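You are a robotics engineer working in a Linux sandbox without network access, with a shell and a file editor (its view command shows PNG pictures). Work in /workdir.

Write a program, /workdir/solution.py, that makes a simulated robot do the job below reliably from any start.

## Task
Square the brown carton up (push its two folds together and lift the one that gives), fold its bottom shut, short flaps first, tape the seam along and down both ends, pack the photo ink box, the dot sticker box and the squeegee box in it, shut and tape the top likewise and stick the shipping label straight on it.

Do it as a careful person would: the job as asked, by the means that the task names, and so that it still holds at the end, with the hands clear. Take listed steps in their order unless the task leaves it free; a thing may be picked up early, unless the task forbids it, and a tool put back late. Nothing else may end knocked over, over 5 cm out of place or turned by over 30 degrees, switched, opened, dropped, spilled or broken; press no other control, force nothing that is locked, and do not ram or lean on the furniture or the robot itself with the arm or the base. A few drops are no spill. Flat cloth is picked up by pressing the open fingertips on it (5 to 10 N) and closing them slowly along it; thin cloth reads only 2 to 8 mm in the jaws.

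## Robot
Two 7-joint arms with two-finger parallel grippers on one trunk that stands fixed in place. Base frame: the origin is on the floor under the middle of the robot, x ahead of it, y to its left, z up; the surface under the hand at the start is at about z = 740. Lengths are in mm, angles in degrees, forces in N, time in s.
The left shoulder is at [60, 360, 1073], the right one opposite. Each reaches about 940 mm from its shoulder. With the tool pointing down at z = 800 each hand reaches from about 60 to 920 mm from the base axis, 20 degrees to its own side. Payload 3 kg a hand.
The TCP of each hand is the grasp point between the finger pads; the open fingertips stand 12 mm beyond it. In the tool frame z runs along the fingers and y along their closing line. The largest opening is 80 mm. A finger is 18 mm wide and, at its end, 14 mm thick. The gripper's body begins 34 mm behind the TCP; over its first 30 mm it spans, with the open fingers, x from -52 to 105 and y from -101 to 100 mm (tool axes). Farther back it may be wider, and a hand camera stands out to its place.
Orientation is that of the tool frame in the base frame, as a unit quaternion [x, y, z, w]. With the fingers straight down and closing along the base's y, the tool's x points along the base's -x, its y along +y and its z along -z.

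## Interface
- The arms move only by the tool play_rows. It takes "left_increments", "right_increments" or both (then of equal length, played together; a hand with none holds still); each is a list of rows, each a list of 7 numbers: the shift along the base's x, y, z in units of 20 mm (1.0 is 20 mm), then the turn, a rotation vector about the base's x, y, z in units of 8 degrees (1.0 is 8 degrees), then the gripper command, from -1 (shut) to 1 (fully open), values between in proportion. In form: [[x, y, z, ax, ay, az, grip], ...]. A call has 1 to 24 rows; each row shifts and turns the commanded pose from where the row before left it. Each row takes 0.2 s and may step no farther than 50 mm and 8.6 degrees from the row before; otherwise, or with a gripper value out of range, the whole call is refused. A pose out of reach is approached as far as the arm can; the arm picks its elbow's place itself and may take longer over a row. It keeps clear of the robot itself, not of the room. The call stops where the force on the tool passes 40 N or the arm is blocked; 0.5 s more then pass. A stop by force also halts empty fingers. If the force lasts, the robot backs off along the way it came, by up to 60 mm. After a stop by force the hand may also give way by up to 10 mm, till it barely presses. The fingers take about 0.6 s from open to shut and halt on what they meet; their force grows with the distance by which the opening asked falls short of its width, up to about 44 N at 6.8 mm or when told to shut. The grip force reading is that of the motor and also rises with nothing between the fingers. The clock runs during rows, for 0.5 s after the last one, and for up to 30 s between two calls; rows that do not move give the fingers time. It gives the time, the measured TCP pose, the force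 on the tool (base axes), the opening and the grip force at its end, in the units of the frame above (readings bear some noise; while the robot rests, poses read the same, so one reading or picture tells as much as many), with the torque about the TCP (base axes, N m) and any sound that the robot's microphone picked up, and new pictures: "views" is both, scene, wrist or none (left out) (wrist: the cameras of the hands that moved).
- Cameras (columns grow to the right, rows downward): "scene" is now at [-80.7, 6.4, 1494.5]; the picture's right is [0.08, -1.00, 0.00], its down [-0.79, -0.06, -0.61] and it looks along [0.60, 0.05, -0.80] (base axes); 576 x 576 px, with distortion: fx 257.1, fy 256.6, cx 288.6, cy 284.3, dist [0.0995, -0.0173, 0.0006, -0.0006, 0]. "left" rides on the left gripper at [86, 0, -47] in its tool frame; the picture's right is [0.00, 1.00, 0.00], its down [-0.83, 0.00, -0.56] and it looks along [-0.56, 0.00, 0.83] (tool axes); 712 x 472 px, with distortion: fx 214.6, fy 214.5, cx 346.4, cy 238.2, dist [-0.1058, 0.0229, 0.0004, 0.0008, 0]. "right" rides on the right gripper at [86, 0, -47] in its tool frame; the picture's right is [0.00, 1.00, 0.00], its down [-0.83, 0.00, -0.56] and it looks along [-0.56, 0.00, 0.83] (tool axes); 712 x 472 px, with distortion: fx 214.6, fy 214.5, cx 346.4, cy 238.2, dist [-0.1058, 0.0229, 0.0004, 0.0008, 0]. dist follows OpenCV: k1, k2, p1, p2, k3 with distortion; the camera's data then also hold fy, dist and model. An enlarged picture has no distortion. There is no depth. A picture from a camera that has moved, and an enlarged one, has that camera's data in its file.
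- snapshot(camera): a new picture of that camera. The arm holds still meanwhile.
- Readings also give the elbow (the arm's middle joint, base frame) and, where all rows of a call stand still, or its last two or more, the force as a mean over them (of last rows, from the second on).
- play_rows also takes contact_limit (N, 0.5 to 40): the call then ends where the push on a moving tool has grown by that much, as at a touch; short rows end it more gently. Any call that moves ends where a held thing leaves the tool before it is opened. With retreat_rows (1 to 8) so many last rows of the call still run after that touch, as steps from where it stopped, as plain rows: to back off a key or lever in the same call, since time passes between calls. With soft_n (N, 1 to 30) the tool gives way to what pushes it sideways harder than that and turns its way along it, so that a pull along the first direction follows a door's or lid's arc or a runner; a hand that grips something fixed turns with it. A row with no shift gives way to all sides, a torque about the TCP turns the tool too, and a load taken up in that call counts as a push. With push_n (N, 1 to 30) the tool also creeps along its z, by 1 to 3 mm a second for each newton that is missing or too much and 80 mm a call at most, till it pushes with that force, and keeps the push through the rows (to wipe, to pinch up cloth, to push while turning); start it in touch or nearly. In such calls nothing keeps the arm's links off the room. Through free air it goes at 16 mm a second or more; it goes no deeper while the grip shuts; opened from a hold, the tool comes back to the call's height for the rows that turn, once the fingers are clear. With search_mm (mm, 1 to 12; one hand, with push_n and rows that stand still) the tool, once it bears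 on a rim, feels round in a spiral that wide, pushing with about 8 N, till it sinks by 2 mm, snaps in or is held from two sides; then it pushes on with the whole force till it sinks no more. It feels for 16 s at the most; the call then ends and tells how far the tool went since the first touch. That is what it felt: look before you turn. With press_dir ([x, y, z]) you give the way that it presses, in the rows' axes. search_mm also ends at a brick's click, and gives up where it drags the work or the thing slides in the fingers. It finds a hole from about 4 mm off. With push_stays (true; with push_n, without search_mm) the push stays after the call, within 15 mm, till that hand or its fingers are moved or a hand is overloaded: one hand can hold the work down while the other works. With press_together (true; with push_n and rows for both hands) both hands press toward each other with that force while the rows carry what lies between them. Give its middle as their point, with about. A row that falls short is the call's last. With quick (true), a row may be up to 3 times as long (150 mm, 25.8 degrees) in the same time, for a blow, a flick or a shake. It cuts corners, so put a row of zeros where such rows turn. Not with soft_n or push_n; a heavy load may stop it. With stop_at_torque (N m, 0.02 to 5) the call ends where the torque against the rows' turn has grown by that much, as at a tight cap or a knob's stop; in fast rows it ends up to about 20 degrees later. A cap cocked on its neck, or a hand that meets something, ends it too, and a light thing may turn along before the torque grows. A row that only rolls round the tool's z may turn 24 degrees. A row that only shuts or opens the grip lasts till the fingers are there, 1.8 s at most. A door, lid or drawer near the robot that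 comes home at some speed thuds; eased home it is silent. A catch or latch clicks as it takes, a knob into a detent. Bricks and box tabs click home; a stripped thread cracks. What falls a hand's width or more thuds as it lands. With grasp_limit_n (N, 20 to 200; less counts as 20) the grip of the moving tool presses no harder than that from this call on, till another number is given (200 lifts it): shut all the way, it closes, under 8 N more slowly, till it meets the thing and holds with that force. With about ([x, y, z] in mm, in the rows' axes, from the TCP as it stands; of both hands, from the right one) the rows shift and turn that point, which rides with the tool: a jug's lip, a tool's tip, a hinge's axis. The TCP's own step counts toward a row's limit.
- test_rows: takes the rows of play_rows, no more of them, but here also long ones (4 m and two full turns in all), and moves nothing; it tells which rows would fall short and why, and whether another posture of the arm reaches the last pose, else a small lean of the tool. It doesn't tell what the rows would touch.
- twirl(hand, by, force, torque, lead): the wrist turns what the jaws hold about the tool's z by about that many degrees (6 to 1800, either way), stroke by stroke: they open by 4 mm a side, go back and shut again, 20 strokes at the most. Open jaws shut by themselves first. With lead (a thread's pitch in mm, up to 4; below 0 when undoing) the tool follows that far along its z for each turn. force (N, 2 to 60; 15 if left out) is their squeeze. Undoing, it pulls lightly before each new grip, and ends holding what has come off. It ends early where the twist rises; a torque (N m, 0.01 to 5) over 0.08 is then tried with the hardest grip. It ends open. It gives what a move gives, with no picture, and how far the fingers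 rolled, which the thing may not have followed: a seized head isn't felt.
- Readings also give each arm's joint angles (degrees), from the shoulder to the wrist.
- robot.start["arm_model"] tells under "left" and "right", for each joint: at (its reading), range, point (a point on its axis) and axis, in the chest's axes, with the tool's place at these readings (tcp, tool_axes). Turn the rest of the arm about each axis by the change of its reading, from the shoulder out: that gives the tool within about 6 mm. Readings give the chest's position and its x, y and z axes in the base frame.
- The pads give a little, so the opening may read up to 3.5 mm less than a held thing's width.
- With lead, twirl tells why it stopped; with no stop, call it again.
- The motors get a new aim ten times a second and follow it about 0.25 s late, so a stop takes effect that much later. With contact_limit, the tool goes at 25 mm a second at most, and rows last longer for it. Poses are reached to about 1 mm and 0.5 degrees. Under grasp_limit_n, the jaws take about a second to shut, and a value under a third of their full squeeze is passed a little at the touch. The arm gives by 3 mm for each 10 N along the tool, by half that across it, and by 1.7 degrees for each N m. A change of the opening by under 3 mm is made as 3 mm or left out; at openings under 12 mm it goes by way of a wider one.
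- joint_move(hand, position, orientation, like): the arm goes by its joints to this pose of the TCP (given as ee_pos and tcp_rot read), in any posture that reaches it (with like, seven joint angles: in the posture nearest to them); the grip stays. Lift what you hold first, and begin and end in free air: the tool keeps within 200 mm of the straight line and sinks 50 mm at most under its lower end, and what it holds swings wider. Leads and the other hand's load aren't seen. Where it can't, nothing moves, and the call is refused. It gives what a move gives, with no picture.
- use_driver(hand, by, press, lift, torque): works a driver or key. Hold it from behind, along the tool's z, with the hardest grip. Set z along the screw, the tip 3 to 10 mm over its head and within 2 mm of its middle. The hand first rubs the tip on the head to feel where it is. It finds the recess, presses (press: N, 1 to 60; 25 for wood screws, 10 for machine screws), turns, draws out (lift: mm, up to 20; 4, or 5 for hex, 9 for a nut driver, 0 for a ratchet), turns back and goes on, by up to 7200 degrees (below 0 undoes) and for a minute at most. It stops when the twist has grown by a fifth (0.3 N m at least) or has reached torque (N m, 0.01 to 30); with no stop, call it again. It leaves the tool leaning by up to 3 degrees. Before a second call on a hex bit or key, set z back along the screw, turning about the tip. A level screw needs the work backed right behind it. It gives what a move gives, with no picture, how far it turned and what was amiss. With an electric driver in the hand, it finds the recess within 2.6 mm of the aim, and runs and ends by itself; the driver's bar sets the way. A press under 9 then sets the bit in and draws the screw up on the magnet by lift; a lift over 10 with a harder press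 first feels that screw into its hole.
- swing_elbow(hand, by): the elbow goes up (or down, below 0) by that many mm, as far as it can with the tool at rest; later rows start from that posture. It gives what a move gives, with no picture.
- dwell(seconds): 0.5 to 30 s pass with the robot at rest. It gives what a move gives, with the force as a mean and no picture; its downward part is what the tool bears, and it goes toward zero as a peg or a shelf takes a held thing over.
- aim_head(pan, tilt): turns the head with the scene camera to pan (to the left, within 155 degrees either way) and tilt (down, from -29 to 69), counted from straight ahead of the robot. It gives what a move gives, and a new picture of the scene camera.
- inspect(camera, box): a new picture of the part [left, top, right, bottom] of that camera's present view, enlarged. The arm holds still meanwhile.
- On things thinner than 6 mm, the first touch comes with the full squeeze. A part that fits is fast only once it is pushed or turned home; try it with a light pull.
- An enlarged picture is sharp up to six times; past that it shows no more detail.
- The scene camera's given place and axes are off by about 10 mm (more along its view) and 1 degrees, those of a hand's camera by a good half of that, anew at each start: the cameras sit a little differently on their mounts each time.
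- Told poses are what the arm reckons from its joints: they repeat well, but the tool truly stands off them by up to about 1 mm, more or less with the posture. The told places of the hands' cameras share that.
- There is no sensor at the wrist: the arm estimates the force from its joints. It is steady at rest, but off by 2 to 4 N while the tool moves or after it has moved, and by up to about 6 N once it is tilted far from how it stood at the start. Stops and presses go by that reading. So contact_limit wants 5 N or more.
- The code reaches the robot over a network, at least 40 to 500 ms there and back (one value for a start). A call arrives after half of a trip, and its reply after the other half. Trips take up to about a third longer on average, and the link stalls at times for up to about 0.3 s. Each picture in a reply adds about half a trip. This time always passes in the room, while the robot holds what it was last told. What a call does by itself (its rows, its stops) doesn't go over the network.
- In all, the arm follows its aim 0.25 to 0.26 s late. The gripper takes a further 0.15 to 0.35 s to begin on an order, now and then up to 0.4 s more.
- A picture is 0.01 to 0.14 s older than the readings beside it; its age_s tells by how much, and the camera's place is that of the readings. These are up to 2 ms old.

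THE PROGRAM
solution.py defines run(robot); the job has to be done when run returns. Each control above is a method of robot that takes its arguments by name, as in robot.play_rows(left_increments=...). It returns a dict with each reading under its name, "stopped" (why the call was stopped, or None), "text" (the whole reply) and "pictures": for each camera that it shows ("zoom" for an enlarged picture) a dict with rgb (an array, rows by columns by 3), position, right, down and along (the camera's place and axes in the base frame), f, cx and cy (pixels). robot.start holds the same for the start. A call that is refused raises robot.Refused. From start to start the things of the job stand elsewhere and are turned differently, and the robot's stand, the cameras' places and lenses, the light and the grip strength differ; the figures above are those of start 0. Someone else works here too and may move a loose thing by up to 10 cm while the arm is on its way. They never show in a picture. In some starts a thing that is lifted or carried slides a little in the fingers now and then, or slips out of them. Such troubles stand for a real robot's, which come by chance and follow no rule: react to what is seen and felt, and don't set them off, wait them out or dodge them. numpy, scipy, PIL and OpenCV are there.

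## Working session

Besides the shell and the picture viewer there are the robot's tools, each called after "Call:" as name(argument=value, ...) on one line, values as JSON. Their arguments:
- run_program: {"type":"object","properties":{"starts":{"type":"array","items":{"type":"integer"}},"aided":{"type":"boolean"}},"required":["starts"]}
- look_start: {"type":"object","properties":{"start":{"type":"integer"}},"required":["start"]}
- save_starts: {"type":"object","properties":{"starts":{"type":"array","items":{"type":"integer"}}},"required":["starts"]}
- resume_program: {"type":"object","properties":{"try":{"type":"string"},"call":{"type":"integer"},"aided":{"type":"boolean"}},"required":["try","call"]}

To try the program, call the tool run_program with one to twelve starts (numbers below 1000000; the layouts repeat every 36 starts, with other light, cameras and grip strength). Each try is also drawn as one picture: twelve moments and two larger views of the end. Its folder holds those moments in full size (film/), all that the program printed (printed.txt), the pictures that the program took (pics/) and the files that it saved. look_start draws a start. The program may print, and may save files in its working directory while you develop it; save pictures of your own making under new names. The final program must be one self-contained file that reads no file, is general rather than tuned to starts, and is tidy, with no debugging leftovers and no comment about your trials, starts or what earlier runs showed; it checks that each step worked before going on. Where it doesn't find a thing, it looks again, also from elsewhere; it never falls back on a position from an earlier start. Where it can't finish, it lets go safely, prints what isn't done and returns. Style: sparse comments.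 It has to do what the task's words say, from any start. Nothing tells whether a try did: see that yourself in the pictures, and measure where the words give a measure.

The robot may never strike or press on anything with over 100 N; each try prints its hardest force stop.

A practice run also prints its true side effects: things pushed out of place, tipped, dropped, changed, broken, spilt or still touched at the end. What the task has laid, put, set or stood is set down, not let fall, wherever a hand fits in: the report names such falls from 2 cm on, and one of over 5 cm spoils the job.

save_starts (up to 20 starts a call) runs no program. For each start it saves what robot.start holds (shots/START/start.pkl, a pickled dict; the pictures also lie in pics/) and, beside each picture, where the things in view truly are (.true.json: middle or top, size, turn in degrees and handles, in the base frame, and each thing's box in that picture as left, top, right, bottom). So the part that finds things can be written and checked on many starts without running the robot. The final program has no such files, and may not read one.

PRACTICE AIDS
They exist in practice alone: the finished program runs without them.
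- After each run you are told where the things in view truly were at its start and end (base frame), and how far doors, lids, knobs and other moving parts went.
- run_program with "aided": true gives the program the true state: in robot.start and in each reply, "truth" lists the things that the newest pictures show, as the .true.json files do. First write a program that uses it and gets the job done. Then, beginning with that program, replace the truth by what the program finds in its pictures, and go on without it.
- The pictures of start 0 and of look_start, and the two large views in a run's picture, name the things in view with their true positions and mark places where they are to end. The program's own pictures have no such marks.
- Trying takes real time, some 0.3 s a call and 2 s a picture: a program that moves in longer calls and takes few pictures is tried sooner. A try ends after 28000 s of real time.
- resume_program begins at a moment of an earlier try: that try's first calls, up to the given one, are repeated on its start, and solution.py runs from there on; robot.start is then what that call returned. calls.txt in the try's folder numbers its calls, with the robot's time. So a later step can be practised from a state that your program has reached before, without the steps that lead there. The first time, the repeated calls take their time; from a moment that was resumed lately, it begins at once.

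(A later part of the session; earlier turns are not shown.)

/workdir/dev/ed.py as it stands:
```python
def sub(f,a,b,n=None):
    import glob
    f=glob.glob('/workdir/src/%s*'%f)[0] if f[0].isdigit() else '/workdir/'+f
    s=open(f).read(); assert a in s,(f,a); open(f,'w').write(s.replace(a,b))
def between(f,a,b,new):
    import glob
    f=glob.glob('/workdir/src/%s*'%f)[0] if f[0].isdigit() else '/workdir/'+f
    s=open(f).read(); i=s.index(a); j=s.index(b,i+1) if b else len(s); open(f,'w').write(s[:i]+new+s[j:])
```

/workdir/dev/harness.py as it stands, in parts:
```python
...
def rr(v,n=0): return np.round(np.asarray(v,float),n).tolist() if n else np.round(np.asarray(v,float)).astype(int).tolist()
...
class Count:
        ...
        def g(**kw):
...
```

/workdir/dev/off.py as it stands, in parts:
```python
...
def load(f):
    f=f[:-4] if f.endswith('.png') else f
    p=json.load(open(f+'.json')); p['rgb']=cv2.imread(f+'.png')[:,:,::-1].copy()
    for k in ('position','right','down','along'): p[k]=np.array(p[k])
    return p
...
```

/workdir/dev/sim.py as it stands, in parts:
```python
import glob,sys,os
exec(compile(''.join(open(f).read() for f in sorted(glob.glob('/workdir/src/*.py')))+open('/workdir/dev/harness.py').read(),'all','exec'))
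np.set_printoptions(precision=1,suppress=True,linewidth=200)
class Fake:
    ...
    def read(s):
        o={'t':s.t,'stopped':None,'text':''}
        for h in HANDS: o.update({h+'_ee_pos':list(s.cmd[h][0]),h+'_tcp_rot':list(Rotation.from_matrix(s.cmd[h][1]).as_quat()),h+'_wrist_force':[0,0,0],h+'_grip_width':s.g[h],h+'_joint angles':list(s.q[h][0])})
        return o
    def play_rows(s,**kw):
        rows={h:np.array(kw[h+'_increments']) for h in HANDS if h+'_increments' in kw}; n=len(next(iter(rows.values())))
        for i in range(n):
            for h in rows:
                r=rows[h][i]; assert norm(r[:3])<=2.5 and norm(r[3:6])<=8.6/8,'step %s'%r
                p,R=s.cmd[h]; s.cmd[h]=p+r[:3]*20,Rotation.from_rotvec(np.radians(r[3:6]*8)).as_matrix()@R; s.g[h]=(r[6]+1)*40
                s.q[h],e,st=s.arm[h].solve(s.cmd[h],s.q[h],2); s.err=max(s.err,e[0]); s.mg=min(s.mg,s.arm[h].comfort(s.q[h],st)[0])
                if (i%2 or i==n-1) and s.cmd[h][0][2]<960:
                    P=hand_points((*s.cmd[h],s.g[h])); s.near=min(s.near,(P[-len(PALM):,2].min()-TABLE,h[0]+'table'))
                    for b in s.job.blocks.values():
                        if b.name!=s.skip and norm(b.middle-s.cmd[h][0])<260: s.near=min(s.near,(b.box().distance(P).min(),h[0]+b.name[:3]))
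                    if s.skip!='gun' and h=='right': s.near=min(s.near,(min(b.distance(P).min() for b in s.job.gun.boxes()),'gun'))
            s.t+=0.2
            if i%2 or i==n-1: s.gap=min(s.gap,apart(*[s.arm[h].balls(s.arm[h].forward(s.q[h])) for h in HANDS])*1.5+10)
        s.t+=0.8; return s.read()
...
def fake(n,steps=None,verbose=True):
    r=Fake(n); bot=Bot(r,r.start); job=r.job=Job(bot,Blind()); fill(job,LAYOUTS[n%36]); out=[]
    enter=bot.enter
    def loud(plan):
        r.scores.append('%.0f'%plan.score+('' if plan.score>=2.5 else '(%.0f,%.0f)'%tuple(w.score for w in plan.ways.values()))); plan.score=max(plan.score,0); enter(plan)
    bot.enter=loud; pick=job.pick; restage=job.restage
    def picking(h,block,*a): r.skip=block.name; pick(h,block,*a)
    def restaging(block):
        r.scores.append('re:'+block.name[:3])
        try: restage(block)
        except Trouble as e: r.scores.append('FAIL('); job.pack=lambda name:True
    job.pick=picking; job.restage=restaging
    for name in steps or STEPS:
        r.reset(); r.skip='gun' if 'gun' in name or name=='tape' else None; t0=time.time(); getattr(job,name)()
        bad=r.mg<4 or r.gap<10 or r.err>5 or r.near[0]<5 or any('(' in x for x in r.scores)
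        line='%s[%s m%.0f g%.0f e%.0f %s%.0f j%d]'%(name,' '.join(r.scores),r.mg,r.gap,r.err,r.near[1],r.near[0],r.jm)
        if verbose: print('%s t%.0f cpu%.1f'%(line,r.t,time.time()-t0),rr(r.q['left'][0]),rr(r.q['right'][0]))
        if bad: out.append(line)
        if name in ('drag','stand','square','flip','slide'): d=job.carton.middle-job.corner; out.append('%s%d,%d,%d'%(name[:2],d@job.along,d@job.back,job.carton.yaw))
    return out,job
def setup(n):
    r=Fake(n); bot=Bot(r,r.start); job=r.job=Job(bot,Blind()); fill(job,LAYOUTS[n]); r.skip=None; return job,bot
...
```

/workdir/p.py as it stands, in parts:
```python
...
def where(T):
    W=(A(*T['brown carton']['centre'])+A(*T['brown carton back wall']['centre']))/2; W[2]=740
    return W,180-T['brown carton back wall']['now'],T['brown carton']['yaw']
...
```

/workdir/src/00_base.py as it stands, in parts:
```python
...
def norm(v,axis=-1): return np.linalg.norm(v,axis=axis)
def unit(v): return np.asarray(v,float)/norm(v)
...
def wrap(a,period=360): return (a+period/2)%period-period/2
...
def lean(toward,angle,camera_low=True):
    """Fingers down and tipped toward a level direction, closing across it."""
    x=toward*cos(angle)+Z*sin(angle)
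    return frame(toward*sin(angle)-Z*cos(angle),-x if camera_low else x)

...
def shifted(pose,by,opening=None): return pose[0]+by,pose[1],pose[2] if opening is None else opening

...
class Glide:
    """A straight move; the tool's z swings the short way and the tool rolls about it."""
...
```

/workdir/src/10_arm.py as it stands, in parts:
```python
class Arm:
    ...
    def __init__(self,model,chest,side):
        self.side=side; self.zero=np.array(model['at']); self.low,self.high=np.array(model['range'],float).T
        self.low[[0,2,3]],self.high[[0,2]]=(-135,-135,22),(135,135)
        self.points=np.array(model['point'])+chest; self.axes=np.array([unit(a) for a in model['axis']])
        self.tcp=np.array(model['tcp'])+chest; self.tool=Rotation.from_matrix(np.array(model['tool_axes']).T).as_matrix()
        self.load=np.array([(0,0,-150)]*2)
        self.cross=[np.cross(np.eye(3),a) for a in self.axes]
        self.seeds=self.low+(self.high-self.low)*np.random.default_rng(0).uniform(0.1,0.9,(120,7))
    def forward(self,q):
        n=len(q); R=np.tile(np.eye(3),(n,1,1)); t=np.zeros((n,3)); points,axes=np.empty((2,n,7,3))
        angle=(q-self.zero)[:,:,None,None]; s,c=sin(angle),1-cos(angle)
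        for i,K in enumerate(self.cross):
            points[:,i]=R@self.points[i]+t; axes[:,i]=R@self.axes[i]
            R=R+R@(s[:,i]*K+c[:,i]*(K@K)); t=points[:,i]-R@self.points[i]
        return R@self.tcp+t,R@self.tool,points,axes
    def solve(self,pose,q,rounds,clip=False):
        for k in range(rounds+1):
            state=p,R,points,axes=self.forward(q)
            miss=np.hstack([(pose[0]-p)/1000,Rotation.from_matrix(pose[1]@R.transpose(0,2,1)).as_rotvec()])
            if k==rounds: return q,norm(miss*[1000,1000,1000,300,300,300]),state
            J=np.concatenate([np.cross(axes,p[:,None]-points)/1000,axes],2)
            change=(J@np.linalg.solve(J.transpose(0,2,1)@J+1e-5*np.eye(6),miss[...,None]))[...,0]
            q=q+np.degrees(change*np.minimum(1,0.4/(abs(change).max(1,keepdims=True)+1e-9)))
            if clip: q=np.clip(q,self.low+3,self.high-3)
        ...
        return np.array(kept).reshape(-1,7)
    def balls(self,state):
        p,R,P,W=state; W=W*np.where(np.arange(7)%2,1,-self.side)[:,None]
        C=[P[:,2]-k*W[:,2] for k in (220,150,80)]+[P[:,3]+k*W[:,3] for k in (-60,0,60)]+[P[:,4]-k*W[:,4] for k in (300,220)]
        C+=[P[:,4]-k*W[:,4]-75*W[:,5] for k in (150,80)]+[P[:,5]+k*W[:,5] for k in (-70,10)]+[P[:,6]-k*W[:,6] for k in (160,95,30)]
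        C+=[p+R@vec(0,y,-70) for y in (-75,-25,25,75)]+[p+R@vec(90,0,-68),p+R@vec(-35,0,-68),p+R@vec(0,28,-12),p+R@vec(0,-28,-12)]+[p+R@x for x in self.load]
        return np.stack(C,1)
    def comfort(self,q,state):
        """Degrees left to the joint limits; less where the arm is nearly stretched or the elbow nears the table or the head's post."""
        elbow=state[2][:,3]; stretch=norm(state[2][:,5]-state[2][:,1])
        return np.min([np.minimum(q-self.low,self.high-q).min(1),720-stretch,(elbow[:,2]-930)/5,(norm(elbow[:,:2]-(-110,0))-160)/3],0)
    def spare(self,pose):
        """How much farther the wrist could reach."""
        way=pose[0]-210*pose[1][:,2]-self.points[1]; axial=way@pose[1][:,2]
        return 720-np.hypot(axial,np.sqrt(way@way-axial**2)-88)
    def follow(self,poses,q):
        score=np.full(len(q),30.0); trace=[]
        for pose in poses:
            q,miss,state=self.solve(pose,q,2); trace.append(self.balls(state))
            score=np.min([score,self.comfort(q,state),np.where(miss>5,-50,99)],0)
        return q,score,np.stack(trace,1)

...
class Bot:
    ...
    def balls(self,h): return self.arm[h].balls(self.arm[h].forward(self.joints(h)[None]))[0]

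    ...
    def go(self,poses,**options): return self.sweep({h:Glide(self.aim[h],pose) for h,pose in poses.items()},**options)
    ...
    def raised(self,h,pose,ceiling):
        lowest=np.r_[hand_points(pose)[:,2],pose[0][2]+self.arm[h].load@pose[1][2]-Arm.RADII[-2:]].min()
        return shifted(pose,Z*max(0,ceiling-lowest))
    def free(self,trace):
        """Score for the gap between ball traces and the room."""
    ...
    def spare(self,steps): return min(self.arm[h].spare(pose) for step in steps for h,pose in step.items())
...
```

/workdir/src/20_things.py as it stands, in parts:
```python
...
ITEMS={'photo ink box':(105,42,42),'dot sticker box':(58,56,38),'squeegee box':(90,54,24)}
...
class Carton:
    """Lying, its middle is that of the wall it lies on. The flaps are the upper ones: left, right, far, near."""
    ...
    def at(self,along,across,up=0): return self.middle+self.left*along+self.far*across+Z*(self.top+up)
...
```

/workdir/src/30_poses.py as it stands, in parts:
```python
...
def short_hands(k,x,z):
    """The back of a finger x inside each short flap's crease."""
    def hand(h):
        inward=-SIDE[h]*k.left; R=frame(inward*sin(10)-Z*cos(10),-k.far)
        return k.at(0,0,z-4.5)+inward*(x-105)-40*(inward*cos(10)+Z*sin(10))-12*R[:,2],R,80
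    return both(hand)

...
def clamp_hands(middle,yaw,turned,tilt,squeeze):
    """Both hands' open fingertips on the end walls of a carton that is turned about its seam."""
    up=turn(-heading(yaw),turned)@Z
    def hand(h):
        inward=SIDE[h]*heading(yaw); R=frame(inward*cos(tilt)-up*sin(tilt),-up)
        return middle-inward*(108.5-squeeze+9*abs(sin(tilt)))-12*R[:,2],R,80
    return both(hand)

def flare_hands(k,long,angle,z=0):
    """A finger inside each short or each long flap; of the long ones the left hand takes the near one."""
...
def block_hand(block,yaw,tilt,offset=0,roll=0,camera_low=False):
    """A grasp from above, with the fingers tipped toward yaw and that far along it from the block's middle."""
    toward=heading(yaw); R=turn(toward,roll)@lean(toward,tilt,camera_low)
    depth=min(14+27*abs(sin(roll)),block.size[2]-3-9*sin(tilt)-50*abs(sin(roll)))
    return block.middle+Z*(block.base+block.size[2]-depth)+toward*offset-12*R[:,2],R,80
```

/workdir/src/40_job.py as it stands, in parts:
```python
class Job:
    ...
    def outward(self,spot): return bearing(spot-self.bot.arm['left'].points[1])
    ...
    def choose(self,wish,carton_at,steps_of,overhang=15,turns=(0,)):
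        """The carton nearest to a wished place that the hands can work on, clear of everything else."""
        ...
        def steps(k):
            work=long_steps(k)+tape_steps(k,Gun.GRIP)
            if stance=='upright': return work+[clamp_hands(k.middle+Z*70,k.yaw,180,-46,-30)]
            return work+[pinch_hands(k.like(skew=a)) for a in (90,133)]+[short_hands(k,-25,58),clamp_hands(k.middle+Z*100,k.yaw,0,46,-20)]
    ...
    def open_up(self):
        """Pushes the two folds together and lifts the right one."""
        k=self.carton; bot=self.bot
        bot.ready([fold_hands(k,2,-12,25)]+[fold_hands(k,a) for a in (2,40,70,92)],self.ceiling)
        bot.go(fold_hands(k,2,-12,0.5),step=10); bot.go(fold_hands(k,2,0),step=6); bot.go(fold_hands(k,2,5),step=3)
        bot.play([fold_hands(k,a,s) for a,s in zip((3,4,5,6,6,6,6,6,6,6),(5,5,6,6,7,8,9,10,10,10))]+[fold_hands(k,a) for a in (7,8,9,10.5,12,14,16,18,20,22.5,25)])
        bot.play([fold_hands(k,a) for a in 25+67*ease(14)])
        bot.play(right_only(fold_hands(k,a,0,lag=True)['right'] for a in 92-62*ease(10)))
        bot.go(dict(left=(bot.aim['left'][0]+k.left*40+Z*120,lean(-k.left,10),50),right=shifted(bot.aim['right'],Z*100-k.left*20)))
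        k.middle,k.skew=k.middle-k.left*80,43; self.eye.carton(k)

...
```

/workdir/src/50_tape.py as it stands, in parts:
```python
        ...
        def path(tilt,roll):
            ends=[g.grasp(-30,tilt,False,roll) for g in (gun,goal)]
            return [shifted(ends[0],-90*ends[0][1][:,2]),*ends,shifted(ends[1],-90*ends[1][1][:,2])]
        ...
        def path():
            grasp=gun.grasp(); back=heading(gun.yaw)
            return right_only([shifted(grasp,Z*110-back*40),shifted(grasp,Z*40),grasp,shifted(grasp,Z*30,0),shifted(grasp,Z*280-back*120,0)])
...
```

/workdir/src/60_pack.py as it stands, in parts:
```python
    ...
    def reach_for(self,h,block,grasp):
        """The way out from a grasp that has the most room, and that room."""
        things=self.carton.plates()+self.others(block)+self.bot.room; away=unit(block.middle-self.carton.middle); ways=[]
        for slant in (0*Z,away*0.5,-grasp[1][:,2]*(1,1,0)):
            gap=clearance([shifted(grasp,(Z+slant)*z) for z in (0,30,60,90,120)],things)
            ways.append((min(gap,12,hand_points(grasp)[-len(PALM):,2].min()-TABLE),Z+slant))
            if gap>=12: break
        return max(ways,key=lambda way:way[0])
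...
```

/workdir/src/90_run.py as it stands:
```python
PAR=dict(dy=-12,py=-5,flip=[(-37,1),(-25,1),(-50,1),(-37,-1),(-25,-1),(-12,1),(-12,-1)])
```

```bash
cd /workdir
python3 - <<'E'
import sys; sys.path.insert(0,'/workdir/dev')
from ed import *
sub('10','''self.low,self.high=np.array(model['range'],float).T
        self.low[[0,2,3]],self.high[[0,2]]=(-135,-135,22),(135,135)
''','''self.low,self.high=(np.array(model['range'])+(5.0,-5.0)).T
''')
sub('10',"self.seeds=self.low+(self.high-self.low)*np.random.default_rng(0).uniform(0.1,0.9,(120,7))","self.seeds=self.low+(self.high-self.low)*np.random.default_rng(0).uniform(0.12,0.88,(90,7))")
between('10','    def solve(','    def balls(','''    def solve(self,pose,q,rounds):
        """Least joint motion toward a pose; a joint at its end stays there."""
        for k in range(rounds+1):
            state=p,R,points,axes=self.forward(q)
            miss=np.hstack([(pose[0]-p)/1000,Rotation.from_matrix(pose[1]@R.transpose(0,2,1)).as_rotvec()])
            if k==rounds: return q,norm(miss*[1000,1000,1000,300,300,300]),state
            J=np.concatenate([np.cross(axes,p[:,None]-points)/1000,axes],2)
            for _ in range(2):
                change=(J@np.linalg.solve(J.transpose(0,2,1)@J+1e-5*np.eye(6),miss[...,None]))[...,0]
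                stuck=np.where(change>0,q>=self.high,q<=self.low); J[stuck]=0
                if not stuck.any(): break
            q=np.clip(q+np.degrees(change*np.minimum(1,0.4/(abs(change).max(1,keepdims=True)+1e-9))),self.low,self.high)
    def postures(self,pose,q):
        kept=[]; seeds=np.vstack([q,self.seeds])
        for rounds in (22,8):
            found,miss,_=self.solve(pose,seeds,rounds)
            for x in found[(miss<2)&(abs(found[:,[0,2]]).max(1)<140)]:
                if not kept or abs(x-kept).max(1).min()>7: kept.append(x)
            if not kept: break
            seeds=np.repeat(kept,3,0); seeds+=np.random.default_rng(0).normal(0,16,seeds.shape)
        return np.array(kept).reshape(-1,7)
''')
between('10','    def comfort(','    def spare(','''    def comfort(self,q,state):
        """Degrees left to the joint limits; less where the shoulder is wound up, the arm stretched or the elbow near the table or the head's post."""
        elbow=state[2][:,3]; stretch=norm(state[2][:,5]-state[2][:,1]); limits=4+np.minimum(q-self.low,self.high-q).min(1)
        return np.min([limits,8+(135-abs(q[:,[0,2]]).max(1))/2,720-stretch,q[:,3]-20,(elbow[:,2]-930)/5,(norm(elbow[:,:2]-(-110,0))-160)/3],0)
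''')
sub('10',"q,miss,state=self.solve(pose,q,2); trace.append(self.balls(state))\n            score=np.min([score,self.comfort(q,state),np.where(miss>5,-50,99)],0)",
"was=q; q,miss,state=self.solve(pose,q,3); trace.append(self.balls(state))\n            score=np.min([score,self.comfort(q,state),np.where(miss>3,-50,99),(60-abs(q-was).max(1))/2],0)")
sub('10',"        return shifted(pose,Z*max(0,ceiling-lowest))\n","""        if lowest>=ceiling: return pose
        pose=shifted(pose,Z*(ceiling-lowest)); inward=unit((self.arm[h].points[1]-pose[0])*(1,1,0))
        return shifted(pose,inward*max(0,25-self.arm[h].spare(pose))*1.2)
""")
sub('dev/sim.py',"s.arm[h].solve(s.cmd[h],s.q[h],2)","s.arm[h].solve(s.cmd[h],s.q[h],3)")
sub('dev/sim.py',"bad=r.mg<4 or r.gap<10 or r.err>5 or r.near[0]<5","bad=r.mg<4 or r.gap<10 or r.err>5 or r.near[0]<(-2 if name=='open_up' else 5)")
sub('dev/sim.py',"        if name in ('drag','stand','square','flip','slide'):","        if name in ('drag','stand','square','flip','slide') and os.environ.get('AT'):")
sub('40',"bot.go(dict(left=(bot.aim['left'][0]+k.left*40+Z*120,lean(-k.left,10),50),right=shifted(bot.aim['right'],Z*100-k.left*20)))","bot.go(dict(left=(bot.aim['left'][0]+k.left*40+Z*120,lean(-k.left,10),50),right=shifted(bot.aim['right'],Z*30-k.left*5)))")
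E
cat > /tmp/a.py <<'E'
exec(open('/workdir/dev/sim.py').read().split("if __name__")[0])
job,bot=setup(1)
rec=pickle.load(open('runs/063_start1/rec.pkl','rb')); arm=bot.arm['right']
for q0,p,q1 in rec:
    P,R=arm.forward(q0[None])[:2]; g=Glide((P[0],R[0],0),p); n=int(g.steps(40,10))+1; q=q0[None]
    for i in range(n): q,e,_=arm.solve(g.at((i+1)/n),q,3)
    print(rr(q1),rr(q[0]),rr(e))
t=time.time(); print(len(arm.postures(rec[0][1],q0)),time.time()-t)
E
export OMP_NUM_THREADS=1 OPENBLAS_NUM_THREADS=1; python3 /tmp/a.py
```

```text
[-18, 6, 1, 123, 83, 47, 71] [-18, 6, 1, 124, 84, 47, 71] [0]
[-17, 4, 2, 128, 87, 46, 69] [-17, 4, 2, 128, 87, 46, 70] [0]
[-7, -14, 12, 145, 113, 25, 42] [-7, -14, 12, 145, 114, 25, 43] [0]
[-4, -26, 33, 151, 149, 12, 25] [-4, -25, 33, 151, 150, 12, 24] [0]
[-23, -93, 106, 153, 134, 15, 95] [-28, -78, 101, 146, 157, 3, 56] [0]
[-22, -85, 96, 155, 130, 22, 100] [-22, -84, 96, 155, 131, 21, 99] [0]
[-95, 44, 88, 130, 31, 13, 99] [-95, 43, 88, 129, 30, 14, 99] [0]
[-96, 45, 90, 134, 32, 10, 98] [-96, 45, 90, 134, 32, 10, 99] [0]
[-96, 46, 107, 156, 33, -23, 94] [-97, 46, 107, 156, 33, -22, 94] [0]
[84, -50, -92, 131, 12, 12, 113] [84, -50, -92, 131, 12, 12, 113] [0]
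[84, -47, -90, 135, 26, 9, 104] [84, -51, -91, 136, 13, 8, 113] [0]
[83, -46, -73, 156, 31, -22, 96] [82, -44, -74, 156, 26, -21, 101] [0]
[58, 58, -95, 126, 118, 95, 79] [58, 58, -95, 126, 118, 95, 79] [0]
[63, 58, -95, 131, 120, 95, 79] [63, 58, -95, 131, 119, 94, 79] [0]
[100, 71, -106, 152, 129, 79, 73] [100, 71, -106, 152, 128, 79, 74] [0]
[137, 80, -104, 162, 132, 54, 88] [136, 84, -103, 162, 132, 57, 91] [0]
[157, 93, -74, 153, 136, 15, 94] [156, 91, -73, 151, 134, 11, 92] [0]
33 0.07174444198608398
```

```bash
cd /workdir; export OMP_NUM_THREADS=1 OPENBLAS_NUM_THREADS=1; cat > /tmp/a.py <<'E'
exec(open('/workdir/dev/sim.py').read().split("if __name__")[0])
from multiprocessing import Pool
def one(n):
    job,bot=setup(n); out=[]
    def work(c): return [flare_hands(c,long,a) for long in (0,1) for a in (-12,95)]+[short_hands(c,-98,20),clamp_hands(c.middle+Z*85,c.yaw,180,-36,-20)]
    k=job.carton=job.choose((410,120),lambda spot:Carton(spot,job.outward(spot)+PAR['py'],'upright',90),work,turns=(0,-8)); k.flaps[:]=-62
    for name in ITEMS:
        b=job.blocks[name]; res=[]
        for (tilt,offset),yaw in itertools.product(((14,5),(22,12)),b.yaw+np.arange(0,360,90 if b.size[0]<65 else 180)):
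            g=block_hand(b,yaw,tilt,offset); res.append((round(job.reach_for('right',b,g)[0]),round(bot.arm['right'].spare(g))))
        if not any(a>5 and s>12 for a,s in res):
            d=b.middle-job.corner
            out.append('%s uv(%d,%d) yaw%d dR%d@%d dL%d@%d %s'%(name[:3],d@job.along,d@job.back,wrap(b.yaw,180),*[f(b.middle[:2]-bot.arm[h].points[1][:2]) for h in ('right','left') for f in (norm,bearing)],res))
        del job.blocks[name]
    return n,out
for n,o in Pool(2).map(one,range(36)):
    if o: print(n,*o,sep='\n   ')
E
python3 /tmp/a.py
```

```text
1
   squ uv(304,417) yaw-86 dR711@22 dL792@-34 [(4, 100), (-8, 72), (4, 103), (-8, 61)]
3
   pho uv(150,228) yaw14 dR669@48 dL499@-26 [(0, 91), (0, 166), (-1, 70), (-1, 177)]
   squ uv(464,398) yaw7 dR883@26 dL853@-22 [(12, -128), (12, -43), (12, -153), (12, -29)]
4
   squ uv(317,423) yaw-54 dR798@28 dL783@-26 [(-17, -6), (-22, 7), (-17, -11), (-24, 7)]
5
   squ uv(328,432) yaw-47 dR762@26 dL781@-29 [(-29, 48), (-28, 22), (-31, 51), (-29, 13)]
6
   squ uv(388,396) yaw75 dR890@25 dL875@-22 [(12, -121), (12, -62), (12, -138), (12, -52)]
9
   pho uv(116,99) yaw-75 dR546@36 dL590@-41 [(-2, 235), (-2, 267), (-2, 223), (-2, 271)]
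   dot uv(136,210) yaw-87 dR659@36 dL626@-31 [(-2, 164), (-10, 101), (-4, 115), (-3, 176), (-1, 171), (-15, 79), (-5, 99), (-3, 187)]
   squ uv(233,381) yaw50 dR845@31 dL773@-21 [(-24, -5), (-19, -91), (-29, 9), (-20, -115)]
10
   squ uv(262,382) yaw36 dR783@35 dL689@-22 [(-19, -32), (-14, 57), (-19, -58), (-14, 71)]
12
   pho uv(140,109) yaw68 dR461@31 dL616@-50 [(-1, 367), (-2, 298), (-2, 376), (1, 277)]
   squ uv(301,407) yaw-43 dR794@25 dL811@-27 [(-4, 21), (-6, -12), (-6, 25), (-7, -23)]
13
   squ uv(266,395) yaw48 dR709@30 dL712@-30 [(-12, 44), (-12, 129), (-12, 20), (-12, 141)]
14
   squ uv(426,428) yaw-61 dR887@22 dL904@-24 [(-28, -82), (-21, -93), (-29, -82), (-20, -98)]
19
   squ uv(330,391) yaw-57 dR805@30 dL755@-23 [(12, -9), (7, -6), (12, -12), (6, -8)]
20
   pho uv(108,83) yaw-49 dR441@28 dL637@-52 [(1, 344), (-1, 362), (1, 335), (0, 362)]
21
   pho uv(88,95) yaw-36 dR439@38 dL566@-52 [(3, 367), (3, 343), (3, 368), (3, 333)]
   squ uv(266,420) yaw-37 dR795@28 dL782@-26 [(-15, 21), (-20, -17), (-15, 27), (-21, -29)]
22
   pho uv(133,129) yaw-44 dR422@38 dL564@-54 [(0, 366), (-2, 377), (-1, 359), (-2, 375)]
23
   squ uv(401,411) yaw-89 dR836@19 dL908@-29 [(0, -52), (12, -24), (0, -62), (12, -20)]
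24
   squ uv(333,368) yaw-68 dR816@23 dL845@-27 [(12, -16), (12, -18), (12, -18), (12, -22)]
28
   squ uv(287,408) yaw27 dR790@26 dL798@-27 [(-6, 51), (2, -38), (-9, 65), (3, -64)]
29
   squ uv(243,424) yaw84 dR781@33 dL714@-24 [(-6, 45), (-14, -12), (-6, 54), (-15, -29)]
30
   pho uv(144,129) yaw-49 dR433@30 dL624@-53 [(-2, 368), (5, 353), (-2, 367), (1, 345)]
   squ uv(342,408) yaw-57 dR763@21 dL837@-31 [(-2, 26), (-8, 44), (-2, 19), (-10, 45)]
33
   dot uv(160,200) yaw-50 dR507@30 dL634@-46 [(5, 282), (-2, 245), (-1, 296), (-2, 329), (-1, 274), (-1, 219), (0, 295), (-1, 340)]
```

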